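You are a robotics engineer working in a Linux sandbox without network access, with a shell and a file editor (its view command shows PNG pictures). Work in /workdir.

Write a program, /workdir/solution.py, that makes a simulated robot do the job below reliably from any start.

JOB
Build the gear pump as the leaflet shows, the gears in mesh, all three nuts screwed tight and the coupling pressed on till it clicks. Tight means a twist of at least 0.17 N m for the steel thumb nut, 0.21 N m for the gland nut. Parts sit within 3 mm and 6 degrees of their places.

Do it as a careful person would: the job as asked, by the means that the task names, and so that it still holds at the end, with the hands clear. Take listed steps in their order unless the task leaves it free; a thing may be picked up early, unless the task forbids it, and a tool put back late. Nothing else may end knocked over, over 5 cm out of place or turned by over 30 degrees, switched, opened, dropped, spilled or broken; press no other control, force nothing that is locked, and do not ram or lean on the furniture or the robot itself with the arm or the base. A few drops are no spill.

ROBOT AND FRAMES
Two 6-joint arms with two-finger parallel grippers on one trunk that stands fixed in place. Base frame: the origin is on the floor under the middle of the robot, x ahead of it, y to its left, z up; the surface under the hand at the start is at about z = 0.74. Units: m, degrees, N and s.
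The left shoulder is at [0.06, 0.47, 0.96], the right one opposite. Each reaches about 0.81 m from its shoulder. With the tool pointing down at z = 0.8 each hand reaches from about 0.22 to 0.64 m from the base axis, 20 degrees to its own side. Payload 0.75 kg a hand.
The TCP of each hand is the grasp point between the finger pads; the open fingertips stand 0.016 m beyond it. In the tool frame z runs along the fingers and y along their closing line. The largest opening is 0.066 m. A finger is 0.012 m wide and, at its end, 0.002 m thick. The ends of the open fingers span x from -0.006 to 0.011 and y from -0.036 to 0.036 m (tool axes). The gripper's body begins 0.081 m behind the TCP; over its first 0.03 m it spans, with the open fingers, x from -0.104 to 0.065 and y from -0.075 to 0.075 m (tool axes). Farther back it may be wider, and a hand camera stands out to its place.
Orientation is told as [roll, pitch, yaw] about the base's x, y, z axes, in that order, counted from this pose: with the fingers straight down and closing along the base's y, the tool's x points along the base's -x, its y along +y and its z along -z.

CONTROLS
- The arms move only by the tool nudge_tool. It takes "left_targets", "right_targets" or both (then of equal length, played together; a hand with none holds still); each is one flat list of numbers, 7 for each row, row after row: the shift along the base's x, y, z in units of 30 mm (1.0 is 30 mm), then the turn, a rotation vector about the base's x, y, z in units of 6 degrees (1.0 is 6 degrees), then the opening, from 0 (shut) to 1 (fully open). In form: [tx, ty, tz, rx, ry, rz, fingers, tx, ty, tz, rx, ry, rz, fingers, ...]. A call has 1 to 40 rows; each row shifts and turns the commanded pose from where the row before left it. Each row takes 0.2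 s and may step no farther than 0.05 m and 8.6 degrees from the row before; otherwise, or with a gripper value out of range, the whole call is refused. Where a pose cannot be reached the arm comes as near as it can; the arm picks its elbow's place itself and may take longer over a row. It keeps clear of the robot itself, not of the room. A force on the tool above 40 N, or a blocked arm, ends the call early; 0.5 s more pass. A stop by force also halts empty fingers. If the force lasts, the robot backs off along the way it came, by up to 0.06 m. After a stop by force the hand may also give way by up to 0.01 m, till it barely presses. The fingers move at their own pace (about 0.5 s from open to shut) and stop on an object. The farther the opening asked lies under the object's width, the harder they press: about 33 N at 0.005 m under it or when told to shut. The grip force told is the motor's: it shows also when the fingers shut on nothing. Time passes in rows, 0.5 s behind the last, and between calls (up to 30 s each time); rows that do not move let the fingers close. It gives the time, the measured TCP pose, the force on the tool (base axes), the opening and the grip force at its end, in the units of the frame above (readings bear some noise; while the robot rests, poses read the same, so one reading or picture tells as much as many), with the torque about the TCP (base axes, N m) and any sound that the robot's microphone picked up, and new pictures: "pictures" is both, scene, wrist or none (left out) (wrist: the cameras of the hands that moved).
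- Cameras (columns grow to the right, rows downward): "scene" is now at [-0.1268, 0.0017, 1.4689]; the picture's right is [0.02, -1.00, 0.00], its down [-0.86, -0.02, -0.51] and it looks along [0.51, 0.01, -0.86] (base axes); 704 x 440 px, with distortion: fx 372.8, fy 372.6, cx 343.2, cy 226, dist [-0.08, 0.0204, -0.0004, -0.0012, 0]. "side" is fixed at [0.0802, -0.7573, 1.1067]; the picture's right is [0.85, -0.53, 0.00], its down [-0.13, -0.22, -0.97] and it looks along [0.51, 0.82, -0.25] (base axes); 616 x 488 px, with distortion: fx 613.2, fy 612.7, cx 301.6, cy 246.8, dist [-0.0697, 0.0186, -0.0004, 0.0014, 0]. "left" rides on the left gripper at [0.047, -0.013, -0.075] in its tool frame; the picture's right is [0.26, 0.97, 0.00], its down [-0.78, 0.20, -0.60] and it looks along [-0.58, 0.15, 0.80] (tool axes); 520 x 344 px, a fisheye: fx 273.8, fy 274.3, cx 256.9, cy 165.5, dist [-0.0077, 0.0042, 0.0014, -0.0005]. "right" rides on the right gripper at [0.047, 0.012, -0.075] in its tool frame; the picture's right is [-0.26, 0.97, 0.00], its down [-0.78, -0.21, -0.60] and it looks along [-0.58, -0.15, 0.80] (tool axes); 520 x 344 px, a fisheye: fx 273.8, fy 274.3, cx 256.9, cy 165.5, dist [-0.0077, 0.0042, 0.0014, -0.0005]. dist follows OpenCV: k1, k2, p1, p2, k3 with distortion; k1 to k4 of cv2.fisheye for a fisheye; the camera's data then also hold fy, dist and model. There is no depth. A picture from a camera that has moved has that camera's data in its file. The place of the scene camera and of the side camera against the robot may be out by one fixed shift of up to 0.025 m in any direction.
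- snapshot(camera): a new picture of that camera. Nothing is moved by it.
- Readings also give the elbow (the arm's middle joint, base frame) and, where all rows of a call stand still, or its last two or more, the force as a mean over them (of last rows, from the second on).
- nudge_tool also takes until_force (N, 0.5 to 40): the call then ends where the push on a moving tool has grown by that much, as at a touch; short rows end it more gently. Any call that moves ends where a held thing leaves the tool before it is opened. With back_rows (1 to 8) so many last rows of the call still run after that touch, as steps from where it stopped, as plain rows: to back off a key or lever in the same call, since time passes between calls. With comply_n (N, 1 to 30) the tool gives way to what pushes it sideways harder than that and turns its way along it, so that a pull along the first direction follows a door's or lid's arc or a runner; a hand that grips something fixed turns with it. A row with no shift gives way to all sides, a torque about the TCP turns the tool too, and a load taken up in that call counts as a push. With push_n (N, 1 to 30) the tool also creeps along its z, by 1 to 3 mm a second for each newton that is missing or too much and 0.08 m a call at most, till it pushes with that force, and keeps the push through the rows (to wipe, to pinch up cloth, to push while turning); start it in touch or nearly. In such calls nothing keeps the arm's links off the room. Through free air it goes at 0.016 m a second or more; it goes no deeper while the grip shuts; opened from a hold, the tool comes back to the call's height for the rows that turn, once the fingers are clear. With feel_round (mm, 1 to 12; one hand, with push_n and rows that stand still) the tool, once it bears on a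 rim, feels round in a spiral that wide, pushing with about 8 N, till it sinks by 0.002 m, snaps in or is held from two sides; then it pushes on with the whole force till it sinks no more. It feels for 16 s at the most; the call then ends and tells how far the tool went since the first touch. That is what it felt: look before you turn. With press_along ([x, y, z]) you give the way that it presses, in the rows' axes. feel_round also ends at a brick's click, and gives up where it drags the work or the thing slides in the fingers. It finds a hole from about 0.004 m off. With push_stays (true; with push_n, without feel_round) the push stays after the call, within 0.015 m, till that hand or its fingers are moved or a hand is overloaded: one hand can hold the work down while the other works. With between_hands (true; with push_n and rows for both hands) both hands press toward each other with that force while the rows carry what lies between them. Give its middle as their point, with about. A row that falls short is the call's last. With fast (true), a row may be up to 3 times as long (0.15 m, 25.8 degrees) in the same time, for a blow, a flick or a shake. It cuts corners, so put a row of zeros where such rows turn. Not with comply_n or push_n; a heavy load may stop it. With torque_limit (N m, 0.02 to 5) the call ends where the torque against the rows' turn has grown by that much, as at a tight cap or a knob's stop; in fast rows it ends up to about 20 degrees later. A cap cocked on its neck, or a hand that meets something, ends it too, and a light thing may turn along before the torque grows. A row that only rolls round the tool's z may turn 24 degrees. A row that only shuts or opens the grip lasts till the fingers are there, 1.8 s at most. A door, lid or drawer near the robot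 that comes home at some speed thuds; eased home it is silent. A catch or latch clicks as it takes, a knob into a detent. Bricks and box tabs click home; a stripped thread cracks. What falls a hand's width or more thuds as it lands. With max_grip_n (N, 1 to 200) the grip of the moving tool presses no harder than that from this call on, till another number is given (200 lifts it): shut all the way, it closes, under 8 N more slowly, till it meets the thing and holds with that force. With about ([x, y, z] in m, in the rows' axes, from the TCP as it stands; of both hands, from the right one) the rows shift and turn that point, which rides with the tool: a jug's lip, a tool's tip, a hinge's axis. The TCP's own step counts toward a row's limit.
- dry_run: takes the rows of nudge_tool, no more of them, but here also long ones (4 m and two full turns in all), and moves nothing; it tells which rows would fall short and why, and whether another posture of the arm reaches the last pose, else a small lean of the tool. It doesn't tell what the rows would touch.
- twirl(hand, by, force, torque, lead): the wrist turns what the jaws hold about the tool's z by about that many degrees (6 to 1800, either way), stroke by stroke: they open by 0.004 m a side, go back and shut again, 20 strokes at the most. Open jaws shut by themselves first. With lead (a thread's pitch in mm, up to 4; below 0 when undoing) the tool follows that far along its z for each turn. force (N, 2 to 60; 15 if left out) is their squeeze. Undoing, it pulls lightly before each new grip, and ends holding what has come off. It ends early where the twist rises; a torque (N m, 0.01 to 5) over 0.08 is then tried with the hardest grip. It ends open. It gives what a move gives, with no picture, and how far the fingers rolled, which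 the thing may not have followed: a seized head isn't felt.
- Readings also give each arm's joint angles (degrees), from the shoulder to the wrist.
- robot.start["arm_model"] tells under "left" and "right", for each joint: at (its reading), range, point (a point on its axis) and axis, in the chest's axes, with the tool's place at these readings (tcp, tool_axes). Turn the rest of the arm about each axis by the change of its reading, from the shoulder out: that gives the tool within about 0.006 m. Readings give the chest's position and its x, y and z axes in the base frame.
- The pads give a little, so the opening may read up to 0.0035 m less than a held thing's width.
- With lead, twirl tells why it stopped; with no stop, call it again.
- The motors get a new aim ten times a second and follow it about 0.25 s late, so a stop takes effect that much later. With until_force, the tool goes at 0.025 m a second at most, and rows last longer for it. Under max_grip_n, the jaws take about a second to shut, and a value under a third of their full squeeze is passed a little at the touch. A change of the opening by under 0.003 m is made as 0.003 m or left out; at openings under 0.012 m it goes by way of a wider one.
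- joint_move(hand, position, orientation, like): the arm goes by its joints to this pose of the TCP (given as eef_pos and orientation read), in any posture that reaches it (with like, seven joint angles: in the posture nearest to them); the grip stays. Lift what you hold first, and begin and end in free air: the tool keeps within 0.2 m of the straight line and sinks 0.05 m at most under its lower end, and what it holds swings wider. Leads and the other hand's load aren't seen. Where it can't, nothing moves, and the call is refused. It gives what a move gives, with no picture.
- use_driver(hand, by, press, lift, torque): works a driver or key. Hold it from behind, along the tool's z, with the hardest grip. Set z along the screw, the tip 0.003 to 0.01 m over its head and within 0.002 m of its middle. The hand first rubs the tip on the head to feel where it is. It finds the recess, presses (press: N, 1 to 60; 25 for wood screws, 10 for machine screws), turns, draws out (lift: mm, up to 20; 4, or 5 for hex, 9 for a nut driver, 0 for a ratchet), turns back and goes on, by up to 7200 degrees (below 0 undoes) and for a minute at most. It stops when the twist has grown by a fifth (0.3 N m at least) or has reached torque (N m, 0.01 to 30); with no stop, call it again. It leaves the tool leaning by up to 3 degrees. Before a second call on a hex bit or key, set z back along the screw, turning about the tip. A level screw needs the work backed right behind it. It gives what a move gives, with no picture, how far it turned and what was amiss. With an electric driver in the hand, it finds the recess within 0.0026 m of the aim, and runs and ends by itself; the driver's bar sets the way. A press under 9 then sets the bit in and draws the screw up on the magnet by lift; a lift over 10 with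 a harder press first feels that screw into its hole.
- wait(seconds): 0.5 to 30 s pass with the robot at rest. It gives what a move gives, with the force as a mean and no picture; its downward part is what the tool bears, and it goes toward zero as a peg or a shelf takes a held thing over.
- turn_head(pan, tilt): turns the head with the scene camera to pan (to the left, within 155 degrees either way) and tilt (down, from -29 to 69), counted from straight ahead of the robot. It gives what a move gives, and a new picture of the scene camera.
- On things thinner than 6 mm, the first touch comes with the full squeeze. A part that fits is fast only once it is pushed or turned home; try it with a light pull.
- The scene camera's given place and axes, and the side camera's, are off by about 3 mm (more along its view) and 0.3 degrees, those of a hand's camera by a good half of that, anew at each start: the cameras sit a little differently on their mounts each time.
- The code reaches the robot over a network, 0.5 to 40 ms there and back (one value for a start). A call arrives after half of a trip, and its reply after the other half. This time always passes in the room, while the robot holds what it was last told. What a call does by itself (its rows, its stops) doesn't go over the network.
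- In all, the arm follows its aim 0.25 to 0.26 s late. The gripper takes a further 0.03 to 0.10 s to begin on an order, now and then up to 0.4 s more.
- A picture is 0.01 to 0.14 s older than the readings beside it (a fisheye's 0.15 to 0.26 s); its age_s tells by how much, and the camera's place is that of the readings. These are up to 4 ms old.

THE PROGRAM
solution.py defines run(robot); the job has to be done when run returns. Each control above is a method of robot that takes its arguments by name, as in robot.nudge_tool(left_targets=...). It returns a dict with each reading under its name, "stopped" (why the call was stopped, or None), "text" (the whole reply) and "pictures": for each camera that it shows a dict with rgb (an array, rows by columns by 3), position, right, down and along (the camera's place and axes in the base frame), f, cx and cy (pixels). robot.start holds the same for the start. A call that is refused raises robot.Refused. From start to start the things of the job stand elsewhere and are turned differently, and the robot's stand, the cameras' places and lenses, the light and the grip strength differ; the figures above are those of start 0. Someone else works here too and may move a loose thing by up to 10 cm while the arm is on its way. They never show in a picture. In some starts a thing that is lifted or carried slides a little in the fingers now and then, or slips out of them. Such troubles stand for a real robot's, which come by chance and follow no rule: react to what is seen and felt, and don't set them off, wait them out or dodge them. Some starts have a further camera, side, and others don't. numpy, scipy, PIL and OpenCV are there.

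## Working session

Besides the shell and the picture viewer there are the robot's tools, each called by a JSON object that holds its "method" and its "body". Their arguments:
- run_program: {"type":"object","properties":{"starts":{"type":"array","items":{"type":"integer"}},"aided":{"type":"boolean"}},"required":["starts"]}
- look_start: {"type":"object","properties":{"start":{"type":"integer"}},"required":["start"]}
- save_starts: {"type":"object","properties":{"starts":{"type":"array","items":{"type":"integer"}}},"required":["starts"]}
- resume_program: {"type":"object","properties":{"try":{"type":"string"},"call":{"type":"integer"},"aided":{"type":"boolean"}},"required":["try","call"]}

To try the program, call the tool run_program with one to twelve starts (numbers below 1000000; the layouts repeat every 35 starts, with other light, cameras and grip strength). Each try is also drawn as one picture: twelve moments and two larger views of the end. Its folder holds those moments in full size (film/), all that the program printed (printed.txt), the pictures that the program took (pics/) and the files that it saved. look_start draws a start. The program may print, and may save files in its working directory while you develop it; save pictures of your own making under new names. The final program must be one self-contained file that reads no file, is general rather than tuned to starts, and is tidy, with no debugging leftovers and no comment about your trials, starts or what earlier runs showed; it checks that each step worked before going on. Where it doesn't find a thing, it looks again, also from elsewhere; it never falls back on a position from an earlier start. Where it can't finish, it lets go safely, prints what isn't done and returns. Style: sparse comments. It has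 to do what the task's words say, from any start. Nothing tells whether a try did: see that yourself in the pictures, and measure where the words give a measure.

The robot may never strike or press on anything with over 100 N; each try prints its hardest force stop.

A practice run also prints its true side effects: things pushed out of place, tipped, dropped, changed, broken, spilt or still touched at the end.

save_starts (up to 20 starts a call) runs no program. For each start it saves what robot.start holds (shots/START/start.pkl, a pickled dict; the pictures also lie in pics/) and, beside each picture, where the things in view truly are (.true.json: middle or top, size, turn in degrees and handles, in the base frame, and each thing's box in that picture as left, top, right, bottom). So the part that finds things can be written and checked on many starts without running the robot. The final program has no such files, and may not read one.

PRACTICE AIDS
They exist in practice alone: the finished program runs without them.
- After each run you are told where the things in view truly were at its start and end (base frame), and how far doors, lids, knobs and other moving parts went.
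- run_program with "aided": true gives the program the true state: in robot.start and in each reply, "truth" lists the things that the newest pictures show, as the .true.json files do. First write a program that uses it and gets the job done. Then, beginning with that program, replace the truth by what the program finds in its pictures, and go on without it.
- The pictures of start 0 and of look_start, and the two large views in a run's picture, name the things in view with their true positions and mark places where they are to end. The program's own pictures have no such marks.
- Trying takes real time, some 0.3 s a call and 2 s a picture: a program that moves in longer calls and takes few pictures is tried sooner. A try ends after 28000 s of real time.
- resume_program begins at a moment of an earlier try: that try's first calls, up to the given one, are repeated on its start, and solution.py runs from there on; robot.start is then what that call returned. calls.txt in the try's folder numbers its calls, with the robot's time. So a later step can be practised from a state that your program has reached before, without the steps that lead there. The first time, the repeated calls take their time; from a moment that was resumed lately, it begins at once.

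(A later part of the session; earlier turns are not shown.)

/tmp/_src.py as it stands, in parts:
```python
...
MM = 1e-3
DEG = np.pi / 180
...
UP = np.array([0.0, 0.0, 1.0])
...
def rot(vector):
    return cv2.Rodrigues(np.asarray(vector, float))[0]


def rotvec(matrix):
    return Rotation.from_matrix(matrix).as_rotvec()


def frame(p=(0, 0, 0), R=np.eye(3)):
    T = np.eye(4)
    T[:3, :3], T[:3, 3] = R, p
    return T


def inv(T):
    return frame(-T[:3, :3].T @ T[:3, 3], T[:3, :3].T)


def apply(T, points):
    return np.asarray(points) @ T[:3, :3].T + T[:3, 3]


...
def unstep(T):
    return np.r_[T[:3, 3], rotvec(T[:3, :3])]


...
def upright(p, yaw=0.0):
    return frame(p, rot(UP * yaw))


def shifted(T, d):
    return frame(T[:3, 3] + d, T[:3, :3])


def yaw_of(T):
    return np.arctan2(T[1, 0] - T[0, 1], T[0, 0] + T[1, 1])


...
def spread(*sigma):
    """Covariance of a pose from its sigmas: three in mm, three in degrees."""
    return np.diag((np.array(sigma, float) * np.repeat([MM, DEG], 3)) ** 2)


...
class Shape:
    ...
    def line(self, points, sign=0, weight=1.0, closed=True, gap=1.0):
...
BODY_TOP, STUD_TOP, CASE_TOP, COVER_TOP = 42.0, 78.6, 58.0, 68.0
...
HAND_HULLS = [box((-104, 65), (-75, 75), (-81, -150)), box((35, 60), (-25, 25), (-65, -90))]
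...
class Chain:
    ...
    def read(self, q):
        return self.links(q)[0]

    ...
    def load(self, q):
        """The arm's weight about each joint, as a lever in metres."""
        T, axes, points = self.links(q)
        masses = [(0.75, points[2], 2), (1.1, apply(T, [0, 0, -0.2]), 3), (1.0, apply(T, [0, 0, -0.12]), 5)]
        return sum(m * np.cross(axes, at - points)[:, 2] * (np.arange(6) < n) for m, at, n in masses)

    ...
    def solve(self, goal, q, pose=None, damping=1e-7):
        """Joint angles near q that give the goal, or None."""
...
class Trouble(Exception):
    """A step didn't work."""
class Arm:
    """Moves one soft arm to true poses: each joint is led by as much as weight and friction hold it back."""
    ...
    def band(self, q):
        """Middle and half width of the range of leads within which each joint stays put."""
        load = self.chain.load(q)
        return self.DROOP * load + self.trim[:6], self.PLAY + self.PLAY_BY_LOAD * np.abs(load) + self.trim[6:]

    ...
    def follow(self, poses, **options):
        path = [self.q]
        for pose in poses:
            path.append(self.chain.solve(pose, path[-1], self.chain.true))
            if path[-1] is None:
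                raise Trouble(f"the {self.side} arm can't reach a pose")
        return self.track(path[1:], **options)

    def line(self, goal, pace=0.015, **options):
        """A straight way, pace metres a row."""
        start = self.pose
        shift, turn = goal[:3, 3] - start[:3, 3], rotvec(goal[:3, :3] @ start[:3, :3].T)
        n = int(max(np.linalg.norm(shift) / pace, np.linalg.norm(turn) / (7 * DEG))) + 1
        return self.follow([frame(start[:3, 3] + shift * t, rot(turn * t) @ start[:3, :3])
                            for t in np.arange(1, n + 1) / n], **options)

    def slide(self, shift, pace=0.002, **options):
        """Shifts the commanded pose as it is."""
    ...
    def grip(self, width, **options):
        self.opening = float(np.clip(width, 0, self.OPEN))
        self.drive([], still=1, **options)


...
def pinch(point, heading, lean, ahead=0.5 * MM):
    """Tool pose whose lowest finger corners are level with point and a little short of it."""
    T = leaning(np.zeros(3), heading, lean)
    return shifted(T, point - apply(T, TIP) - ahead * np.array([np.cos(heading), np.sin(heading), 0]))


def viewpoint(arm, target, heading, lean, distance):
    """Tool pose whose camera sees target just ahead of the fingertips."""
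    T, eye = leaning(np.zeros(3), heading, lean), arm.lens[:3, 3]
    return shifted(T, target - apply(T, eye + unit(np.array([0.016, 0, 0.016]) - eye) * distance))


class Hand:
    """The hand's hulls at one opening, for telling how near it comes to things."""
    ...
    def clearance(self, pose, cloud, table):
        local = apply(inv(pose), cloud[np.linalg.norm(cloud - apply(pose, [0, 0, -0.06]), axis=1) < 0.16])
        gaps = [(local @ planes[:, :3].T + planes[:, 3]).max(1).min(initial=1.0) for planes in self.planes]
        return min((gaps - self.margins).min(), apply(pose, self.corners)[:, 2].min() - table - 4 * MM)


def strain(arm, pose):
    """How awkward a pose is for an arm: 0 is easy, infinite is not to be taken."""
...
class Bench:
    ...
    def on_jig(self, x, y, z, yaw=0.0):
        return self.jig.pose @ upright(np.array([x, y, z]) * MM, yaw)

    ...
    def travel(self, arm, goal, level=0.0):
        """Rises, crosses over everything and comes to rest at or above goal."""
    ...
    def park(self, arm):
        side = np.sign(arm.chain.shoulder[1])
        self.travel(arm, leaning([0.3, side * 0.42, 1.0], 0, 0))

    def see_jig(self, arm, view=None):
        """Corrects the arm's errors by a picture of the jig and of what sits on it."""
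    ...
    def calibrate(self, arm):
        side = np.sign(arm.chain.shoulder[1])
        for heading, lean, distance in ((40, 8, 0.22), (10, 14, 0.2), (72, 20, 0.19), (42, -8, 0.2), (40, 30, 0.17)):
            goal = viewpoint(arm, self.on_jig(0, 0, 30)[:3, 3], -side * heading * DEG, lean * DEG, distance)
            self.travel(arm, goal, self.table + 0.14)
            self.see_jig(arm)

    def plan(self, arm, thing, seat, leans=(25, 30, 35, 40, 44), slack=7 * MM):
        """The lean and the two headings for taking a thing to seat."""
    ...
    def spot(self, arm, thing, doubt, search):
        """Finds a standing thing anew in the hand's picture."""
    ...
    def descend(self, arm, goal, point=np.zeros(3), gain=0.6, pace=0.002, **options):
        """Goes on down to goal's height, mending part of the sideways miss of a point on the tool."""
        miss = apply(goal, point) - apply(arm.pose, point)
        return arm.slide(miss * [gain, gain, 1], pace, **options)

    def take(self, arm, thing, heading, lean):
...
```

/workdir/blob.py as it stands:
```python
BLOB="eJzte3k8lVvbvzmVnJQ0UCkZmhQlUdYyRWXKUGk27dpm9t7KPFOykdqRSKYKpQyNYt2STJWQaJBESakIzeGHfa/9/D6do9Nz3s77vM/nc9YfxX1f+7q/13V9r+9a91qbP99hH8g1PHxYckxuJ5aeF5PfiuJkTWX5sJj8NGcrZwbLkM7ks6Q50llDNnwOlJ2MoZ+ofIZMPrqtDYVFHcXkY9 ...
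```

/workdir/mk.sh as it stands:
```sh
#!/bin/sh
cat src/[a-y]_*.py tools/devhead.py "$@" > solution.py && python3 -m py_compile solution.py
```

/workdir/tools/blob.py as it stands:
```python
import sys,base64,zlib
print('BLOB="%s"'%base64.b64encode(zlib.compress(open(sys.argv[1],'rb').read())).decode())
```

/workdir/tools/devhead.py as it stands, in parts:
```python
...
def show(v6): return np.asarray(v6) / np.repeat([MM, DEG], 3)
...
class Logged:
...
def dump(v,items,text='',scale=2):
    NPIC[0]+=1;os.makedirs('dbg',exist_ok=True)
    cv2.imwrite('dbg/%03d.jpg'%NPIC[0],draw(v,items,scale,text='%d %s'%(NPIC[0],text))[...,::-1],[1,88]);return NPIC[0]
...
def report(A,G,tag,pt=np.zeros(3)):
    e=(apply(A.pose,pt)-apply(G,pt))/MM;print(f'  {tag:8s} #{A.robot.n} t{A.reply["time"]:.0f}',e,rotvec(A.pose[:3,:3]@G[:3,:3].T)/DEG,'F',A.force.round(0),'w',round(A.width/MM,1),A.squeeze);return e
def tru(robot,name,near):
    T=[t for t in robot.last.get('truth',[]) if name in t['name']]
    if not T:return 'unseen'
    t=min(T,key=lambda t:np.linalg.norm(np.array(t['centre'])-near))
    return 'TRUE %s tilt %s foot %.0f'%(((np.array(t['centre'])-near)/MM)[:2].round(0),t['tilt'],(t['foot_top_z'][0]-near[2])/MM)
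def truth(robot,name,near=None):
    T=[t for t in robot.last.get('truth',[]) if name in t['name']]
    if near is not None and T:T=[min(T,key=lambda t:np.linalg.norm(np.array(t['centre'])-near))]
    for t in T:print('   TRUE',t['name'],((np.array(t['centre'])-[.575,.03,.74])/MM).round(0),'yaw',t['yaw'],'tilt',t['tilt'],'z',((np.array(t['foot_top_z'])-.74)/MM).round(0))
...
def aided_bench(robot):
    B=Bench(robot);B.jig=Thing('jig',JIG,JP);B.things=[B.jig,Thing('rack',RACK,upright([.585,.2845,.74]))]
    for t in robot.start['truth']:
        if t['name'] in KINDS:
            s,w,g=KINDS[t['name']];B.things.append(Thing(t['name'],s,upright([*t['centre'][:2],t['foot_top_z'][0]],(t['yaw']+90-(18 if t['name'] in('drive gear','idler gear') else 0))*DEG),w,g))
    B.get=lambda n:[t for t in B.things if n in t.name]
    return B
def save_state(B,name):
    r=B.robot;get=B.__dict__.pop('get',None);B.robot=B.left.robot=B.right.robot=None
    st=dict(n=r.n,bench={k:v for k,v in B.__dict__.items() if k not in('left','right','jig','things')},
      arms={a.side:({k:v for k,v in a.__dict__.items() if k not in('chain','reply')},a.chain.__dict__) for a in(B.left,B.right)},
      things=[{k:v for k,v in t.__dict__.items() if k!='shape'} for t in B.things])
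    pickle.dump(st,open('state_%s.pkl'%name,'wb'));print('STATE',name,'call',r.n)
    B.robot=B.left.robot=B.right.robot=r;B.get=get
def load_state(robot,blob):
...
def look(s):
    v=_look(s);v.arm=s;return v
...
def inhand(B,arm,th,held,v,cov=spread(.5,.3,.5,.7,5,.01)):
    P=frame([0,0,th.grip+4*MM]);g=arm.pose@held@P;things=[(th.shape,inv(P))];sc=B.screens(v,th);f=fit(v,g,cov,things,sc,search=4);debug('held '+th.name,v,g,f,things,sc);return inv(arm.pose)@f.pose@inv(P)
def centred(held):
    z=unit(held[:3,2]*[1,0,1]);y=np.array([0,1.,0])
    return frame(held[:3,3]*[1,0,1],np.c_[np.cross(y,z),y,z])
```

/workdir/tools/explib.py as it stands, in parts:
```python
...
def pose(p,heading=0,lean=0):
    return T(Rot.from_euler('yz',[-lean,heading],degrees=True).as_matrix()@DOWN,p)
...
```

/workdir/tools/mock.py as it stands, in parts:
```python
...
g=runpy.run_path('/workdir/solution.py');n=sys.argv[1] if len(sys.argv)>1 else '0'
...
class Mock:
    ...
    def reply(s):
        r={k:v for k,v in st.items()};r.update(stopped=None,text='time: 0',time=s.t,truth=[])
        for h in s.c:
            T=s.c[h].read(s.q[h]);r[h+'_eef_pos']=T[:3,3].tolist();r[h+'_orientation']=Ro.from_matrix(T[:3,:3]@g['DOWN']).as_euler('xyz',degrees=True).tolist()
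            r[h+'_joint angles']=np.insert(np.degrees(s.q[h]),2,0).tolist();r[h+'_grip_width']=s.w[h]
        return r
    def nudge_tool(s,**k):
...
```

```bash
cd /workdir; cat > /tmp/a.py <<'E'
import sys;sys.path.insert(0,'tools')
from dev import *
D,c=pickle.load(open('runs/022_start2/D.pkl','rb'))
for d in D:print('%6s'%(d['tag']),(d['pose'][:3,3]-d['G'][:3,3]).round(4)*1000,'q',(d['q']/DEG)[1:3],'lead',((d['aim']-d['q'])/DEG)[1:],'edge %.2f'%((d['m']+d['h'])[1]/DEG),'fz',d['F'][2])
E
python3 /tmp/a.py
```

```text
 start [-0.   0.9 35. ] q [54.67 51.82] lead [-0.32 -0.33 -0.29 -0.32  0.01] edge -0.43 fz 3.3
 down0 [ 0.4  0.6 32.7] q [54.9  51.88] lead [-0.31 -0.26 -0.27 -0.26 -0.  ] edge -0.43 fz 3.3
 down0 [ 0.6  0.6 29.8] q [55.18 51.92] lead [-0.34 -0.19 -0.26 -0.28 -0.01] edge -0.43 fz 3.1
 down0 [ 0.2  0.7 24.5] q [55.66 51.95] lead [-0.57 -0.11 -0.22 -0.31 -0.1 ] edge -0.43 fz 2.8
 down0 [ 0.3  0.6 22.2] q [55.91 51.91] lead [-0.57  0.02 -0.21 -0.47 -0.11] edge -0.43 fz 3.0
 down0 [ 0.2  0.4 19. ] q [56.22 51.92] lead [-0.62  0.1  -0.2  -0.51 -0.13] edge -0.43 fz 3.5
 down0 [ 0.9  0.1 17.4] q [56.39 52.01] lead [-0.53  0.09 -0.18 -0.33 -0.14] edge -0.43 fz 3.3
 start [ 0.6  0.  34.4] q [55.04 51.19] lead [-0.69  0.28 -0.14 -0.64  0.2 ] edge -0.45 fz 2.8
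 down1 [ 0.6 -0.5 33.2] q [55.18 51.19] lead [-0.58  0.4  -0.12 -0.79  0.17] edge -0.45 fz 3.3
 down1 [ 0.   0.1 29.2] q [55.34 51.64] lead [-0.5   0.06 -0.12 -0.61  0.12] edge -0.45 fz 2.8
 down1 [ 0.3 -0.1 27. ] q [55.57 51.65] lead [-0.48  0.17 -0.1  -0.65  0.11] edge -0.45 fz 3.3
 down1 [-0.1  0.2 23.7] q [55.68 52.12] lead [-0.34 -0.21 -0.09 -0.36  0.09] edge -0.45 fz 2.2
 down1 [ 0.   0.1 20.7] q [55.98 52.12] lead [-0.38 -0.12 -0.07 -0.4   0.07] edge -0.45 fz 2.6
 down1 [-0.1  0.3 17.4] q [56.27 52.19] lead [-0.41 -0.11 -0.06 -0.45  0.06] edge -0.45 fz 2.2
 start [ 0.4 -0.4 35.3] q [54.76 51.7 ] lead [-0.43 -0.21 -0.21 -0.03  0.43] edge -0.46 fz 3.4
 down2 [ 0.5 -0.3 32. ] q [55.08 51.72] lead [-0.51 -0.1  -0.19 -0.12  0.42] edge -0.46 fz 3.1
 down2 [ 0.2  0.  28.3] q [55.27 52.07] lead [-0.46 -0.34 -0.26  0.06  0.49] edge -0.46 fz 2.5
 down2 [ 0.2 -0.2 26.6] q [55.43 52.12] lead [-0.37 -0.28 -0.25 -0.03  0.48] edge -0.46 fz 3.4
 down2 [ 0.2 -0.1 24.1] q [55.66 52.14] lead [-0.35 -0.2  -0.24 -0.2   0.46] edge -0.46 fz 3.4
 down2 [ 0.5 -0.1 20.8] q [55.98 52.19] lead [-0.41 -0.16 -0.22 -0.1   0.45] edge -0.46 fz 3.2
 down2 [ 0.4 -0.1 17.9] q [56.24 52.24] lead [-0.41 -0.13 -0.21 -0.17  0.43] edge -0.46 fz 2.8
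 start [ 0.7  0.8 35.4] q [52.92 55.23] lead [-0.3  -0.34 -0.33  0.04  0.16] edge -0.45 fz 3.1
 down0 [ 0.7  0.6 32.8] q [53.18 55.23] lead [-0.32 -0.22 -0.38 -0.07  0.23] edge -0.45 fz 4.0
 down0 [ 0.3  0.5 29.4] q [53.39 55.52] lead [-0.28 -0.4  -0.24  0.09  0.04] edge -0.45 fz 3.7
 down0 [-0.   0.3 26.8] q [53.63 55.56] lead [-0.26 -0.34 -0.3  -0.04  0.11] edge -0.45 fz 3.3
 down0 [-0.1  0.3 24. ] q [53.87 55.65] lead [-0.24 -0.34 -0.33 -0.07  0.13] edge -0.45 fz 3.1
 down0 [-0.2  0.4 19.9] q [54.23 55.76] lead [-0.33 -0.36 -0.27  0.    0.04] edge -0.45 fz 3.9
 down0 [-0.5  0.8 16.2] q [54.45 56.05] lead [-0.29 -0.58 -0.22  0.15  0.04] edge -0.45 fz 1.9
 start [ 0.6  1.3 35.9] q [53.07 54.73] lead [-0.45  0.17 -0.25 -0.76  0.14] edge -0.44 fz 3.9
 down1 [ 0.   1.5 30.4] q [53.54 54.8 ] lead [-0.67  0.21 -0.26 -0.85  0.15] edge -0.44 fz 3.5
 down1 [ 0.1  1.4 29. ] q [53.55 55.16] lead [-0.43 -0.04 -0.21 -0.6   0.13] edge -0.44 fz 3.7
 down1 [-0.2  1.9 24.3] q [53.93 55.29] lead [-0.55 -0.07 -0.16 -0.64  0.04] edge -0.44 fz 3.0
 down1 [ 0.2  1.5 22.6] q [54.12 55.32] lead [-0.49 -0.01 -0.11 -0.59 -0.06] edge -0.44 fz 3.5
 down1 [ 0.2  1.5 19.6] q [54.39 55.4 ] lead [-0.5  -0.   -0.08 -0.6  -0.07] edge -0.44 fz 4.4
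 down1 [-0.1  1.8 16.8] q [54.65 55.42] lead [-0.48  0.05 -0.13 -0.82  0.04] edge -0.44 fz 3.2
 start [ 0.2  0.4 34.5] q [53.01 55.23] lead [-0.36 -0.32 -0.12  0.02  0.27] edge -0.43 fz 2.8
 down2 [ 0.1  0.4 31.8] q [53.21 55.41] lead [-0.31 -0.38 -0.07  0.09  0.15] edge -0.43 fz 3.9
 down2 [ 0.2  0.5 29.1] q [53.46 55.45] lead [-0.31 -0.31 -0.12 -0.    0.23] edge -0.43 fz 3.3
 down2 [-0.   0.6 26.3] q [53.64 55.65] lead [-0.23 -0.42 -0.09  0.01  0.25] edge -0.43 fz 2.7
 down2 [-0.2  1.  21.9] q [54.   55.79] lead [-0.33 -0.47 -0.02  0.03  0.15] edge -0.43 fz 2.8
 down2 [-0.   0.5 19.7] q [54.19 55.92] lead [-0.26 -0.52 -0.05  0.21  0.26] edge -0.43 fz 3.8
 down2 [-0.1  0.8 17.2] q [54.4  56.01] lead [-0.2  -0.53 -0.    0.11  0.16] edge -0.43 fz 3.2
```

```bash
cd /workdir
cat >> tools/devhead.py <<'E'
_drive=Arm.drive
def drive(s,aims,still=0,**o):
    r=_drive(s,aims,still,**o);m,h=s.band(s.q)
    pickle.dump(dict(n=s.robot.n,side=s.side,t=s.reply['time'],aim=s.aim,q=s.q,m=m,h=h,F=s.force,M=s.reply[s.side+'_moment'],pose=s.pose,rows=len(aims),w=s.width,stop=r,by=sys._getframe(1).f_code.co_name),open('drive.pkl','ab'))
    return r
Arm.drive=drive
E
cat >> tools/dev.py <<'E'
def stream(f):
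    out=[];fh=open(f,'rb')
    while True:
        try:out.append(pickle.load(fh))
        except EOFError:return out
E
cat > lib1.py <<'E'
def lift(B,A,th,held):
    A.line(shifted(A.pose,[0,0,.02]),.005);A.line(shifted(A.pose,[0,0,.03]),.015);th.pose=None
    return centred(inhand(B,A,th,held,A.look()))
def peg(B,A,th,held,S,depth,tilt,back,hover=8,tries=5,need=2.5):
    def at(x,y,z,t):return S@frame(np.array([x,y,z])*MM,rot([0,t*DEG,0]))@inv(held)
    def where():
        T=inv(S)@A.pose@held;return np.r_[T[:3,3]/MM,rotvec(T[:3,:3])[1]/DEG,A.force[2]].round(1)
    B.travel(A,at(-back,0,45,tilt));A.line(at(-back,0,25,tilt));B.see_jig(A)
    for k in range(tries):
        A.line(at(-back,0,hover+8,tilt),.005);A.line(at(-back,0,hover,tilt),.004);v=A.look();B.see_jig(A,v);held=centred(inhand(B,A,th,held,v));print('  hover',A.robot.n,where(),tru(A.robot,th.name,S[:3,3]))
        B.descend(A,at(-back,0,2.5,tilt),held[:3,3]);print('  near',where())
        B.descend(A,at(-back,0,-3,tilt),held[:3,3]);w=where();print('  land',w)
        for j in range(2):
            if w[2]>-need and w[0]<.8 and back:
                d=(1.8-w[0])*MM;A.slide(S[:3,0]*d-UP*.3*d,.0006);w=where();print('  sweep',w)
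        if w[2]<-need*.7:
            T=inv(S)@A.pose@held;A.follow([at(0,0,w[2]-1+(-depth-w[2]+1)*u,tilt*(1-u)) for u in np.linspace(0,1,7)[1:]],free=False);w=where()
            A.look();print('  in',w,tru(A.robot,th.name,S[:3,3]))
            if w[2]<-need:return held
        A.line(shifted(A.pose,[0,0,.012]),.004)
    raise Trouble('not in')
def release(B,A,th,S,gap=7):
    A.grip(th.width+gap*MM);A.line(shifted(A.pose,[0,0,.02]),.005);A.line(shifted(A.pose,[0,0,.025]),.015);dump(A.look(),[]);print('  released',tru(A.robot,th.name,S[:3,3]))
E
cat > exp12.py <<'E'
def run(robot):
    robot=Logged(robot);B=aided_bench(robot);L,R=B.left,B.right
    B.park(R);B.calibrate(L);QUIET[0]=0
    for th,seat,h2,lean,depth,tilt,back in[(B.get('bush')[0],(0,-12.5),-20,42,4.5,8,3.5),(B.get('bush')[1],(0,12.5),-18,42,4.5,8,3.5),(B.get('pin')[0],(14,-36),None,0,11,0,.7),(B.get('pin')[1],(14,36),None,0,11,0,.7)]:
        if 'pin' in th.name:th.grip=18*MM
        for k in range(3):
            p=B.plan(L,th,B.on_jig(*seat,42-depth+1.5),*([(lean,)] if lean else []));print(th.name,np.array(p)/DEG)
            held=centred(B.take(L,th,p[1],p[0]))
            if L.width>.004:break
            L.grip(.03);t=min([t for t in robot.nudge_tool(left_targets=[0,0,0,0,0,0,.5],pictures='both')['truth'] if t['name']==th.name],key=lambda t:np.linalg.norm(np.array(t['centre'])-th.pose[:3,3]));th.pose=upright([*t['centre'][:2],.74])
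        held=lift(B,L,th,held);S=B.on_jig(*seat,42,h2*DEG if h2 else p[2])
        peg(B,L,th,held,S,depth,tilt,back);release(B,L,th,S);th.pose=B.on_jig(*seat,28)
    B.park(L);B.calibrate(R)
    save_state(B,'pins')
E
./mk.sh lib1.py exp12.py && python3 tools/mock.py | tail -3
```

```text
  near [-3.5 -0.   2.5  8.2 -0.3]
  land [-3.5 -0.  -3.   8.2 -0.3]
  in [ 6.2 -4.  24.7 -2.3 -0.3] unseenTraceback (most recent call last):
  File "/workdir/tools/mock.py", line 30, in <module>
    g['run'](Mock())
    ~~~~~~~~^^^^^^^^
  File "/workdir/solution.py", line 1016, in run
    peg(B,L,th,held,S,depth,tilt,back);release(B,L,th,S);th.pose=B.on_jig(*seat,28)
    ~~~^^^^^^^^^^^^^^^^^^^^^^^^^^^^^^^
  File "/workdir/solution.py", line 1002, in peg
    raise Trouble('not in')
<run_path>.Trouble: not in
```

```bash
cd /workdir; cat tools/mock.py; python3 tools/mock.py 2>&1 | grep -v fit | head -20
```

```text
"""kinematic stand-in, only to catch crashes"""
import sys,os,pickle,json,runpy,numpy as np
os.makedirs('/tmp/mock',exist_ok=True);os.chdir('/tmp/mock')
g=runpy.run_path('/workdir/solution.py');n=sys.argv[1] if len(sys.argv)>1 else '0'
st=pickle.load(open(f'/workdir/shots/{n}/start.pkl','rb'));st['truth']=json.load(open(f'/workdir/shots/{n}/pics/000_scene.true.json'))['things']
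from scipy.spatial.transform import Rotation as Ro
class Refused(Exception):pass
class Mock:
    start=st;Refused=Refused
    def __init__(s):
        s.c={h:g['Chain'](st,h) for h in('left','right')};s.q={h:s.c[h].angles(st,h) for h in s.c};s.w={h:.066 for h in s.c};s.t=0
    def reply(s):
        r={k:v for k,v in st.items()};r.update(stopped=None,text='time: 0',time=s.t,truth=[])
        for h in s.c:
            T=s.c[h].read(s.q[h]);r[h+'_eef_pos']=T[:3,3].tolist();r[h+'_orientation']=Ro.from_matrix(T[:3,:3]@g['DOWN']).as_euler('xyz',degrees=True).tolist()
            r[h+'_joint angles']=np.insert(np.degrees(s.q[h]),2,0).tolist();r[h+'_grip_width']=s.w[h]
        return r
    def nudge_tool(s,**k):
        for h in s.c:
            rows=np.reshape(k.get(h+'_targets',[]),(-1,7));assert len(rows)<=40
            for r in rows:
                assert np.linalg.norm(r[:3])*.03<=.05 and np.linalg.norm(r[3:6])*6<=8.6 and 0<=r[6]<=1
                T=s.c[h].read(s.q[h]);q=s.c[h].solve(g['frame'](T[:3,3]+r[:3]*.03,g['rot'](r[3:6]*np.radians(6))@T[:3,:3]),s.q[h])
                if q is None:print('MOCK unreachable')
                else:s.q[h]=q
                s.w[h]=max(r[6]*.066,.007);s.t+=.2
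        s.t+=.5;return s.reply()
    def joint_move(s,hand,like,**k):s.q[hand]=np.radians(np.delete(like,2));s.t+=1;return s.reply()
    def __getattr__(s,n):return lambda **k:s.reply()
g['run'](Mock())
carbon bush [  42.   -119.46  -14.55]
  shut     #22 t35 [0.06 0.15 0.  ] [-0.13  0.2   0.17] F [-0. -0. -0.] w 7.0 0.0
  hover 32 [-2.7  0.5  8.1  7.3 -0.3] unseen
  near [-3.2  0.2  2.5  7.3 -0.3]
  land [-3.4  0.1 -3.   7.3 -0.3]
  in [ 6.6 -3.7 25.1 -2.3 -0.3] unseen
  hover 40 [-3.4 -0.7  7.8  7.4 -0.3] unseen
  near [-3.4 -0.3  2.5  7.4 -0.3]
  land [-3.5 -0.1 -3.   7.4 -0.3]
  in [ 6.5 -3.8 24.9 -2.3 -0.3] unseen
  hover 48 [-3.5 -0.7  7.6  7.2 -0.3] unseen
  near [-3.5 -0.3  2.5  7.2 -0.3]
  land [-3.5 -0.1 -3.   7.2 -0.3]
  in [ 6.4 -3.8 24.8 -2.3 -0.3] unseen
  hover 56 [-3.4  0.   7.6  7.9 -0.3] unseen
  near [-3.4  0.   2.5  7.9 -0.3]
  land [-3.5  0.  -3.   7.9 -0.3]
  in [ 6.3 -3.9 24.8 -2.3 -0.3] unseen
  hover 64 [-3.5 -0.1  7.6  8.2 -0.3] unseen
  near [-3.5 -0.   2.5  8.2 -0.3]
```

```bash
cd /workdir; python3 - <<'E'
s=open('tools/mock.py').read()
s=s.replace("s.w={h:.066 for h in s.c};s.t=0","s.w={h:.066 for h in s.c};s.t=0;s.a={h:s.q[h]+s.band(h)[0] for h in s.c}\n    def band(s,h):\n        A=g['Arm'];l=s.c[h].load(s.q[h]);return A.DROOP*l,A.PLAY+A.PLAY_BY_LOAD*np.abs(l)\n    def go(s,h,a):\n        s.a[h]=a\n        for _ in range(2):m,w=s.band(h);s.q[h]=np.clip(s.q[h],a-m-w,a-m+w)")
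s=s.replace("T=s.c[h].read(s.q[h]);q=s.c[h].solve(g['frame'](T[:3,3]+r[:3]*.03,g['rot'](r[3:6]*np.radians(6))@T[:3,:3]),s.q[h])","T=s.c[h].read(s.a[h]);q=s.c[h].solve(g['frame'](T[:3,3]+r[:3]*.03,g['rot'](r[3:6]*np.radians(6))@T[:3,:3]),s.a[h])")
s=s.replace("else:s.q[h]=q","else:s.go(h,q)").replace("s.q[hand]=np.radians(np.delete(like,2))","s.go(hand,np.radians(np.delete(like,2)))")
open('tools/mock.py','w').write(s)
E
python3 tools/mock.py 2>&1 | grep -v fit | tail -8
```

```text
dowel pin [ 35.   -81.14 -55.49]
  shut     #106 t139 [-0.08 -0.01  0.05] [-0.02 -0.04 -0.01] F [-0. -0. -0.] w 7.0 0.0
  hover 116 [-0.9  0.   8.   0.5 -0.3] unseen
  near [-0.8  0.   2.5  0.5 -0.3]
  land [-0.8  0.  -3.   0.5 -0.3]
  in [  0.1  -0.4 -11.   -0.   -0.3] unseen
  released unseen
STATE pins call 136
```

{"method": "run_program", "body": {"starts": [0,2,3], "aided": true}}

```text
start 0: the program ran to its end; ended at 219 s after 152 calls; force stops 0; side effects: none; picture: runs/023_start0/film.png
truly, at the start (base frame, m): dowel pin middle [0.585, 0.25, 0.76], turned -90.0 degrees; dowel pin middle [0.585, 0.202, 0.76], turned -90.0 degrees; carbon bush middle [0.416, 0.087, 0.747], turned -119.0 degrees; carbon bush middle [0.363, 0.126, 0.747], turned -54.0 degrees; gear case middle [0.494, -0.177, 0.748], turned -93.0 degrees; drive gear middle [0.585, 0.364, 0.785], turned -79.0 degrees; idler gear middle [0.585, 0.304, 0.766], turned -79.0 degrees; pump cover middle [0.658, -0.192, 0.752], turned -77.0 degrees; shaft seal middle [0.473, 0.183, 0.747], turned -88.0 degrees; steel thumb nut middle [0.388, -0.088, 0.75], turned -84.0 degrees; steel thumb nut middle [0.313, -0.071, 0.75], turned -68.0 degrees; gland nut middle [0.362, -0.218, 0.75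], turned -69.0 degrees; shaft coupling middle [0.389, 0.285, 0.752], turned -64.0 degrees
truly, at the end (base frame, m): dowel pin middle [0.589, -0.006, 0.786], turned -152.0 degrees; dowel pin middle [0.589, 0.066, 0.786], turned -64.0 degrees; carbon bush middle [0.575, 0.017, 0.775], turned -23.0 degrees; carbon bush middle [0.575, 0.043, 0.775], turned 53.0 degrees; gear case middle [0.494, -0.177, 0.748], turned -93.0 degrees; drive gear middle [0.585, 0.364, 0.785], turned -79.0 degrees; idler gear middle [0.585, 0.304, 0.766], turned -79.0 degrees; pump cover middle [0.658, -0.192, 0.752], turned -77.0 degrees; shaft seal middle [0.473, 0.183, 0.747], turned -88.0 degrees; steel thumb nut middle [0.388, -0.088, 0.75], turned -84.0 degrees; steel thumb nut middle [0.313, -0.071, 0.75], turned -68.0 degrees; gland nut middle [0.362, -0.218, 0.75], turned -69.0 degrees; shaft coupling middle [0.389, 0.285, 0.752], turned -64.0 degrees; gear pump leaflet middle [0.759, 0.129, 0.873], turned -86.0 degrees
 [-0.18 -0.3  -0.23  0.01 -0.01  0.  ] 0.35 16 pic 23
   fit dowel pin [ 0.11 -0.07 -0.13  0.    0.    0.  ] 0.49 24 pic 24
  shut     #80 t119 [ 0.64 -0.5  -0.21] [0.   0.03 0.03] F [-6.  4.  4.] w 6.7 32.9
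   fit held dowel pin [-0.08 -0.   -0.16  0.06  0.14  0.  ] 0.48 16 pic 25
   fit jig [ 0.72 -0.4  -0.54 -0.15 -0.05 -0.23] 0.73 123 pic 26
   fit jig [ 0.13 -0.25 -0.03 -0.    0.23 -0.22] 0.8 254 pic 27
   fit held dowel pin [-0.02 -0.04 -0.02 -0.14 -1.1  -0.  ] 0.8 28 pic 28
  hover 90 [ 0.   0.4  8.3 -1.   3.4] TRUE [1. 0.] tilt 0 foot 8
  near [ 0.8  0.6  4.7 -1.3  3.3]
  land [ 1.1  0.6 -0.2 -1.4  7. ]
   fit jig [ 0.22 -0.22  0.03 -0.11  0.13 -0.25] 0.8 256 pic 29
   fit held dowel pin [-0.03 -0.04 -0.02 -0.07 -0.12  0.  ] 0.86 30 pic 30
  hover 96 [-0.7  0.4  9.4 -0.1  3.1] TRUE [0. 0.] tilt 1 foot 9
  near [ 0.2  0.9  1.6 -0.3  2.7]
  land [ 0.7  1.  -0.4 -0.5  5.2]
  sweep [ 0.8  0.9 -0.5 -0.5  5.4]
   fit jig [ 0.36 -0.06 -0.33 -0.11  0.09 -0.19] 0.8 269 pic 31
   fit held dowel pin [-0.04 -0.08 -0.03 -0.1   0.48 -0.  ] 0.75 27 pic 32
  hover 103 [-1.4  1.   6.8  0.7  2.8] TRUE [1. 1.] tilt 2 foot 7
  near [-0.9  0.2  3.7  0.6  3.2]
  land [-0.6 -0.1 -3.5  0.8  3.1]
  in [ -0.6  -0.1 -11.8   0.6   4.6] TRUE [0. 0.] tilt 2 foot -12
  released TRUE [0. 0.] tilt 0 foot -14
dowel pin [ 35.   -81.14 -55.49]
   fit dowel pin [-0.26  0.15  0.06  0.   -0.    0.07] 0.79 25 pic 34
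   fit dowel pin [-0.01  0.13 -0.12 -0.   -0.01 -0.  ] 0.79 33 pic 35
   fit dowel pin [ 0.11 -0.13  0.16 -0.    0.01  0.02] 0.81 40 pic 36
  shut     #121 t170 [-0.52  1.79 -2.57] [0.07 0.21 0.25] F [-10.   3.   4.] w 6.7 32.8
   fit held dowel pin [ 0.01 -0.09  0.04 -0.05  0.14 -0.  ] 0.55 13 pic 37
   fit jig [-0.23  0.19 -0.05  0.01  0.08  0.03] 0.83 280 pic 38
   fit jig [-0.01 -0.13  0.    0.    0.04 -0.  ] 0.83 316 pic 39
   fit held dowel pin [ 0.   -0.06 -0.02 -0.1  -0.15 -0.  ] 0.53 5 pic 40
  hover 131 [-0.3  1.4  8.3  0.1  3.6] TRUE [1. 1.] tilt 1 foot 8
  near [-0.6  0.7  3.   0.1  3.2]
  land [-0.6 -0.2 -3.7 -0.2  2.4]
  in [ -0.2   0.1 -12.2   0.4   3. ] TRUE [0. 0.] tilt 1 foot -13
  released TRUE [0. 0.] tilt 0 foot -14
   fit jig [-1.47 -4.27 -0.44  1.32  1.75 -3.56] 0.77 325 pic 42
   fit jig [-0.11  0.41 -0.24  0.1   0.08  0.04] 0.85 338 pic 43
   fit jig [ 0.43  0.01 -0.86  0.01 -0.01  0.07] 0.71 304 pic 44
   fit jig [-0.19 -0.23 -0.32 -0.03  0.01 -0.02] 0.76 314 pic 45
   fit jig [ 0.01  0.34 -0.01 -0.    0.07  0.02] 0.82 275 pic 46
STATE pins call 152

start 2: the program ran to its end; ended at 196 s after 140 calls; force stops 0; side effects: none; picture: runs/023_start2/film.png
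truly, at the start (base frame, m): dowel pin middle [0.585, 0.25, 0.76], turned -90.0 degrees; dowel pin middle [0.585, 0.202, 0.76], turned -90.0 degrees; carbon bush middle [0.459, 0.083, 0.747], turned -53.0 degrees; carbon bush middle [0.53, 0.208, 0.747], turned -87.0 degrees; gear case middle [0.513, -0.19, 0.748], turned -94.0 degrees; drive gear middle [0.585, 0.364, 0.785], turned -79.0 degrees; idler gear middle [0.585, 0.304, 0.766], turned -79.0 degrees; pump cover middle [0.65, -0.183, 0.752], turned -86.0 degrees; shaft seal middle [0.451, 0.297, 0.747], turned -87.0 degrees; steel thumb nut middle [0.412, -0.001, 0.75], turned -94.0 degrees; steel thumb nut middle [0.371, -0.17, 0.75], turned -62.0 degrees; gland nut middle [0.409, -0.269, 0.75], turned -129.0 degrees; shaft coupling middle [0.403, 0.265, 0.752], turned -78.0 degrees
truly, at the end (base frame, m): dowel pin middle [0.589, -0.006, 0.786], turned -152.0 degrees; dowel pin middle [0.589, 0.066, 0.786], turned -59.0 degrees; carbon bush middle [0.575, 0.018, 0.775], turned -96.0 degrees; carbon bush middle [0.575, 0.043, 0.775], turned -149.0 degrees; gear case middle [0.513, -0.19, 0.748], turned -94.0 degrees; drive gear middle [0.585, 0.364, 0.785], turned -79.0 degrees; idler gear middle [0.585, 0.304, 0.766], turned -79.0 degrees; pump cover middle [0.65, -0.183, 0.752], turned -86.0 degrees; shaft seal middle [0.451, 0.297, 0.747], turned -87.0 degrees; steel thumb nut middle [0.412, -0.001, 0.75], turned -94.0 degrees; steel thumb nut middle [0.371, -0.17, 0.75], turned -62.0 degrees; gland nut middle [0.409, -0.269, 0.75], turned -129.0 degrees; shaft coupling middle [0.403, 0.265, 0.752], turned -78.0 degrees; gear pump leaflet middle [0.825, -0.088, 0.873], turned -88.0 degrees
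.37 -0.08 -0.05  0.07 -0.07] 0.78 356 pic 19
   fit held carbon bush [-0.09 -0.11 -0.01 -0.07  0.09  0.  ] 0.76 43 pic 20
  hover 61 [-4.  -1.1  7.4  8.2  2.9] TRUE [-2. -0.] tilt 9 foot 6
  near [-3.6 -0.3  4.   8.2  3. ]
  land [-2.7  0.1 -0.7  8.   6.7]
  sweep [-1.  -0.1 -5.1  8.4  8.1]
  in [-0.5  0.1 -5.6  0.2 -4.7] TRUE [ 0. -0.] tilt 1 foot -6
  released TRUE [0. 1.] tilt 0 foot -14
dowel pin [ 44.    13.05 -51.28]
   fit dowel pin [-0.29 -0.07 -0.05 -0.02 -0.01 -0.05] 0.43 15 pic 22
   fit dowel pin [-0.18 -0.05 -0.1  -0.01 -0.01 -0.  ] 0.4 18 pic 23
   fit dowel pin [-0.06  0.   -0.09 -0.02 -0.01  0.01] 0.77 37 pic 24
  shut     #80 t111 [ 0.77 -0.31  0.94] [-0.3  -0.18  0.01] F [-5.  3.  4.] w 6.6 32.7
   fit held dowel pin [-0.05  0.1   0.13  0.19  0.12 -0.  ] 0.62 25 pic 25
   fit jig [ 0.79 -0.55 -0.75 -0.23 -0.02 -0.31] 0.79 123 pic 26
   fit jig [ 0.07 -0.42 -0.09 -0.1   0.31 -0.35] 0.76 234 pic 27
   fit held dowel pin [-0.07 -0.06  0.04  0.04 -1.3  -0.  ] 0.85 34 pic 28
  hover 90 [-1.5 -0.9  5.8 -1.   3. ] TRUE [-2.  1.] tilt 0 foot 5
  near [-2.3 -0.3  1.  -0.7  3.2]
  land [-0.8  0.2 -0.5 -1.   5.8]
  sweep [ 0.1  0.  -6.5 -0.7  3.3]
  in [ 0.6 -0.1 -8.9 -0.2  3.6] TRUE [0. 0.] tilt 1 foot -10
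  released TRUE [0. 0.] tilt 0 foot -14
dowel pin [ 35.   -81.16 -55.51]
   fit dowel pin [-0.01  0.09  0.1  -0.    0.    0.02] 0.82 27 pic 30
   fit dowel pin [ 0.01 -0.03  0.13  0.   -0.01  0.  ] 0.85 39 pic 31
   fit dowel pin [ 0.14 -0.02  0.27 -0.01  0.04  0.  ] 0.86 43 pic 32
  shut     #109 t148 [ 0.53 -0.71  1.51] [-0.05 -0.22  0.02] F [-9.  3.  4.] w 6.6 32.7
   fit held dowel pin [-0.18 -0.06 -0.16  0.09 -1.25 -0.  ] 0.71 28 pic 33
   fit jig [-0.04 -0.14  0.1  -0.07  0.07 -0.03] 0.85 276 pic 34
   fit jig [ 0.15 -0.07  0.01 -0.02  0.   -0.05] 0.85 302 pic 35
   fit held dowel pin [-0.02 -0.13 -0.03 -0.07 -0.95 -0.  ] 0.78 19 pic 36
  hover 119 [-1.8  1.7  8.6 -0.7  2.9] TRUE [1. 2.] tilt 2 foot 8
  near [-2.   0.6  0.5 -0.5  4.3]
  land [-0.7  0.  -0.1 -0.7  4.3]
  sweep [ 0.1  0.1 -6.1 -0.5  1.9]
  in [ 0.2  0.  -8.3 -0.1  4.8] TRUE [ 0. -1.] tilt 3 foot -9
  released TRUE [0. 0.] tilt 0 foot -14
   fit jig [-1.97 -0.22 -0.43  0.88  1.06 -0.91] 0.83 347 pic 38
   fit jig [-0.39  0.45 -0.38  0.26  0.08  0.14] 0.91 352 pic 39
   fit jig [ 0.77  0.59  0.06  0.19 -0.23 -0.  ] 0.78 335 pic 40
   fit jig [-0.15  0.49  0.54  0.09 -0.11 -0.02] 0.78 323 pic 41
   fit jig [ 0.01 -0.06  0.28 -0.05  0.01  0.01] 0.9 268 pic 42
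STATE pins call 140

start 3: the program ran to its end; ended at 211 s after 148 calls; force stops 0; side effects: none; picture: runs/023_start3/film.png
truly, at the start (base frame, m): dowel pin middle [0.585, 0.25, 0.76], turned -90.0 degrees; dowel pin middle [0.585, 0.202, 0.76], turned -90.0 degrees; carbon bush middle [0.485, 0.192, 0.747], turned -87.0 degrees; carbon bush middle [0.388, 0.162, 0.747], turned -67.0 degrees; gear case middle [0.531, -0.183, 0.748], turned -92.0 degrees; drive gear middle [0.585, 0.364, 0.785], turned -79.0 degrees; idler gear middle [0.585, 0.304, 0.766], turned -79.0 degrees; pump cover middle [0.664, -0.125, 0.752], turned -94.0 degrees; shaft seal middle [0.513, 0.331, 0.747], turned -117.0 degrees; steel thumb nut middle [0.373, -0.042, 0.75], turned -81.0 degrees; steel thumb nut middle [0.378, -0.132, 0.75], turned -64.0 degrees; gland nut middle [0.34, -0.197, 0.75], turned -99.0 degrees; shaft coupling middle [0.359, 0.23, 0.752], turned -81.0 degrees
truly, at the end (base frame, m): dowel pin middle [0.589, -0.006, 0.786], turned -154.0 degrees; dowel pin middle [0.589, 0.066, 0.786], turned -62.0 degrees; carbon bush middle [0.575, 0.018, 0.775], turned -143.0 degrees; carbon bush middle [0.575, 0.042, 0.775], turned -124.0 degrees; gear case middle [0.531, -0.183, 0.748], turned -92.0 degrees; drive gear middle [0.585, 0.364, 0.785], turned -79.0 degrees; idler gear middle [0.585, 0.304, 0.766], turned -79.0 degrees; pump cover middle [0.664, -0.125, 0.752], turned -94.0 degrees; shaft seal middle [0.513, 0.331, 0.747], turned -117.0 degrees; steel thumb nut middle [0.373, -0.042, 0.75], turned -81.0 degrees; steel thumb nut middle [0.378, -0.132, 0.75], turned -64.0 degrees; gland nut middle [0.34, -0.197, 0.75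], turned -99.0 degrees; shaft coupling middle [0.359, 0.23, 0.752], turned -81.0 degrees; gear pump leaflet middle [0.826, -0.018, 0.873], turned -92.0 degrees
.3] TRUE [0. 1.] tilt 6 foot -4
  released TRUE [ 0. -0.] tilt 0 foot -14
dowel pin [ 44.    13.04 -51.28]
   fit dowel pin [-1.21 -0.25 -0.1  -0.02 -0.01 -0.06] 0.45 15 pic 22
   fit dowel pin [-0.45 -0.12 -0.49  0.   -0.02  0.  ] 0.48 23 pic 23
   fit dowel pin [-0.22  0.04  0.25  0.   -0.01  0.08] 0.82 41 pic 24
  shut     #81 t115 [ 1.09 -0.27  0.32] [ 0.08 -0.18 -0.  ] F [-6.  4.  5.] w 6.7 32.5
   fit held dowel pin [-0.2   0.11 -0.27  0.23  0.68 -0.  ] 0.6 24 pic 25
   fit jig [ 0.73 -0.24 -0.91 -0.19 -0.15 -0.25] 0.78 124 pic 26
   fit jig [ 0.68 -0.55 -0.43 -0.13  0.16 -0.38] 0.79 187 pic 27
   fit held dowel pin [-0.15  0.06 -0.2  -0.03 -0.54  0.  ] 0.55 22 pic 28
  hover 91 [-0.1  0.8  9.4 -1.   2.7] TRUE [0. 1.] tilt 1 foot 9
  near [-0.1  0.7  3.5 -1.   4.3]
  land [ 0.7  1.  -0.3 -1.2  3.5]
  sweep [ 0.7  0.1 -1.2 -1.2  6.7]
  sweep [ 2.2 -0.  -0.8 -1.2  7.6]
   fit jig [ 0.08  0.09 -0.22 -0.07  0.21 -0.22] 0.79 202 pic 29
   fit held dowel pin [ 0.   -0.07  0.06  0.06  1.65 -0.  ] 0.45 19 pic 30
  hover 99 [-1.4 -0.3  7.6  1.7  2.9] TRUE [-1.  1.] tilt 2 foot 7
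  near [-1.3 -0.1  2.9  1.7  4.3]
  land [ 0.2 -0.1 -1.2  1.4  5. ]
  sweep [ 0.3  0.  -4.7  1.5  2.1]
  in [  0.2  -0.5 -12.4   0.1   2.8] TRUE [0. 0.] tilt 1 foot -13
  released TRUE [0. 0.] tilt 0 foot -14
dowel pin [ 35.   -81.17 -55.52]
   fit dowel pin [-0.51  0.76  0.05 -0.    0.    0.02] 0.82 27 pic 32
   fit dowel pin [-0.22  0.08 -0.05 -0.   -0.02 -0.  ] 0.87 38 pic 33
   fit dowel pin [-0.02 -0.18  0.24  0.    0.02 -0.01] 0.82 41 pic 34
  shut     #118 t163 [ 0.3  -0.54  0.35] [-0.29  0.05 -0.04] F [-10.   3.   4.] w 6.7 33.1
   fit held dowel pin [-0.1   0.04 -0.02  0.06 -1.63 -0.  ] 0.67 25 pic 35
   fit jig [-0.35 -0.   -0.09 -0.08 -0.03  0.02] 0.85 274 pic 36
   fit jig [ 0.01 -0.06  0.05  0.01 -0.03 -0.02] 0.86 302 pic 37
   fit held dowel pin [-0.02 -0.08  0.01 -0.17 -0.32  0.  ] 0.6 15 pic 38
  hover 128 [ 0.   1.   9.6 -0.8  3. ] TRUE [1. 0.] tilt 1 foot 9
  near [ 0.3  0.8  3.8 -1.   2.3]
  land [-0.3 -0.  -2.7 -1.   3.9]
  in [ -0.4  -0.  -10.   -0.2   3.7] TRUE [0. 0.] tilt 2 foot -11
  released TRUE [0. 0.] tilt 0 foot -14
   fit jig [ 7.8  12.85 10.36  0.49 -4.25  0.48] 0.82 341 pic 40
   fit jig [-0.91  0.49  0.22  0.12  0.04  0.17] 0.91 352 pic 41
   fit jig [ 0.79 -0.64 -0.92 -0.03 -0.23 -0.06] 0.75 307 pic 42
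   fit jig [-0.25  0.15 -0.27  0.09  0.02 -0.01] 0.78 318 pic 43
   fit jig [ 0.49 -0.31  0.37 -0.04 -0.03  0.04] 0.88 297 pic 44
STATE pins call 148
```

```bash
cd /workdir; cat >> tools/devhead.py <<'E'
import builtins
def print(*a,**k):
    with open('log.txt','a') as f:builtins.print(*a,file=f,**k)
E
python3 tools/blob.py runs/023_start0/state_pins.pkl > blob.py
cat > exp13.py <<'E'
def run(robot):
    robot=Logged(robot);B=load_state(robot,BLOB);L,R=B.left,B.right;th=B.get('case')[0]
    lean=42*DEG;P=np.array([0,-45.5,4.5])*MM
    def G(pose,z=0):return shifted(pinch(apply(pose,P),yaw_of(pose),lean,4*MM),[0,0,z*MM])
    print(strain(R,G(th.pose)),strain(R,G(B.on_jig(0,0,42))),strain(R,G(B.on_jig(0,0,85))))
    R.opening=.058
    B.travel(R,viewpoint(R,th.pose[:3,3],30*DEG,15*DEG,.19));B.spot(R,th,spread(4,4,.7,.2,.2,3),20)
    B.travel(R,G(th.pose));R.line(G(th.pose,45));B.spot(R,th,spread(1,1,.7,.2,.2,1),6)
    R.line(G(th.pose,20),.005);B.spot(R,th,spread(1,1,.7,.2,.2,1),6)
    B.descend(R,G(th.pose),pace=.004);report(R,G(th.pose),'down');B.spot(R,th,spread(1,1,.7,.2,.2,1),0);truth(robot,'case')
    R.grip(0);report(R,G(th.pose),'shut');B.spot(R,th,spread(2,2,.7,.2,.2,2),8);truth(robot,'case');held=inv(R.pose)@th.pose
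    R.line(shifted(R.pose,[0,0,.02]),.005);report(R,G(th.pose,20),'up');R.line(shifted(R.pose,[0,0,.04]),.01);report(R,G(th.pose,60),'up')
    th.pose=R.pose@held;B.spot(R,th,spread(1,1,1,2,2,1),8);truth(robot,'case');held=inv(R.pose)@th.pose
    S=B.on_jig(0,0,STUD_TOP)
    def at(z):return shifted(S,[0,0,z*MM])@inv(held)
    B.travel(R,at(40));R.line(at(25));R.line(at(12),.005);report(R,at(12),'hover')
    th.pose=R.pose@held;v=R.look();B.see_jig(R,v);th.pose=R.pose@held;B.spot(R,th,spread(1,1,1,2,2,1),8);held=inv(R.pose)@th.pose;print('own',show(unstep(inv(S)@th.pose)));truth(robot,'case')
    V=viewpoint(L,B.on_jig(0,35,70)[:3,3],-42*DEG,20*DEG,.17)
    other=apply(R.pose,np.vstack([h[:,None]*t+h[None]*(1-t) for h in HAND_HULLS for t in np.linspace(0,1,9)]).reshape(-1,3));print('gap',Hand(.066).clearance(V,other,.74),strain(L,V))
    L.opening=L.OPEN;B.travel(L,V);L.line(V);v=L.look();B.see_jig(L,v);B.spot(L,th,spread(1,1,1,2,2,1),8);print('other',show(unstep(inv(S)@th.pose)))
    B.held=held;save_state(B,'case')
E
./mk.sh blob.py lib1.py exp13.py && python3 tools/mock.py; tail -5 /tmp/mock/log.txt
```

```text
MOCK unreachable
MOCK unreachable
MOCK unreachable
MOCK unreachable
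MOCK unreachable
MOCK unreachable
MOCK unreachable
MOCK unreachable
MOCK unreachable
MOCK unreachable
MOCK unreachable
MOCK unreachable
gap 0.17338858798063694 0.23840025188120156
   fit jig [-0.13  0.29  0.96 -0.07  0.23 -0.12] 0.04 15 pic 9
   fit gear case [0. 0. 0. 0. 0. 0.] 0.0 0 pic 10
other [-180.18  -95.43   54.11   14.67   29.54  -33.1 ]
STATE case call 177
```

{"method": "resume_program", "body": {"try": "023_start0", "call": 152, "aided": true}}

```text
start 0: the program ran to its end; ended at 254 s after 24 calls; force stops 0; side effects: gp case is still touched; picture: runs/024_start0/film.png
truly, at the start (base frame, m): dowel pin middle [0.585, 0.25, 0.76], turned -90.0 degrees; dowel pin middle [0.585, 0.202, 0.76], turned -90.0 degrees; carbon bush middle [0.416, 0.087, 0.747], turned -119.0 degrees; carbon bush middle [0.363, 0.126, 0.747], turned -54.0 degrees; gear case middle [0.494, -0.177, 0.748], turned -93.0 degrees; drive gear middle [0.585, 0.364, 0.785], turned -79.0 degrees; idler gear middle [0.585, 0.304, 0.766], turned -79.0 degrees; pump cover middle [0.658, -0.192, 0.752], turned -77.0 degrees; shaft seal middle [0.473, 0.183, 0.747], turned -88.0 degrees; steel thumb nut middle [0.388, -0.088, 0.75], turned -84.0 degrees; steel thumb nut middle [0.313, -0.071, 0.75], turned -68.0 degrees; gland nut middle [0.362, -0.218, 0.75], turned -69.0 degrees; shaft coupling middle [0.389, 0.285, 0.752], turned -64.0 degrees
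truly, at the end (base frame, m): dowel pin middle [0.589, -0.006, 0.786], turned -152.0 degrees; dowel pin middle [0.589, 0.066, 0.786], turned -64.0 degrees; carbon bush middle [0.575, 0.017, 0.775], turned -23.0 degrees; carbon bush middle [0.575, 0.043, 0.775], turned 53.0 degrees; gear case middle [0.583, 0.015, 0.827], turned -90.0 degrees; drive gear middle [0.585, 0.364, 0.785], turned -79.0 degrees; idler gear middle [0.585, 0.304, 0.766], turned -79.0 degrees; pump cover middle [0.658, -0.192, 0.752], turned -77.0 degrees; shaft seal middle [0.473, 0.183, 0.747], turned -88.0 degrees; steel thumb nut middle [0.388, -0.088, 0.75], turned -84.0 degrees; steel thumb nut middle [0.313, -0.071, 0.75], turned -68.0 degrees; gland nut middle [0.362, -0.218, 0.75], turned -69.0 degrees; shaft coupling middle [0.389, 0.285, 0.752], turned -64.0 degrees; gear pump leaflet middle [0.759, 0.129, 0.873], turned -86.0 degrees
```

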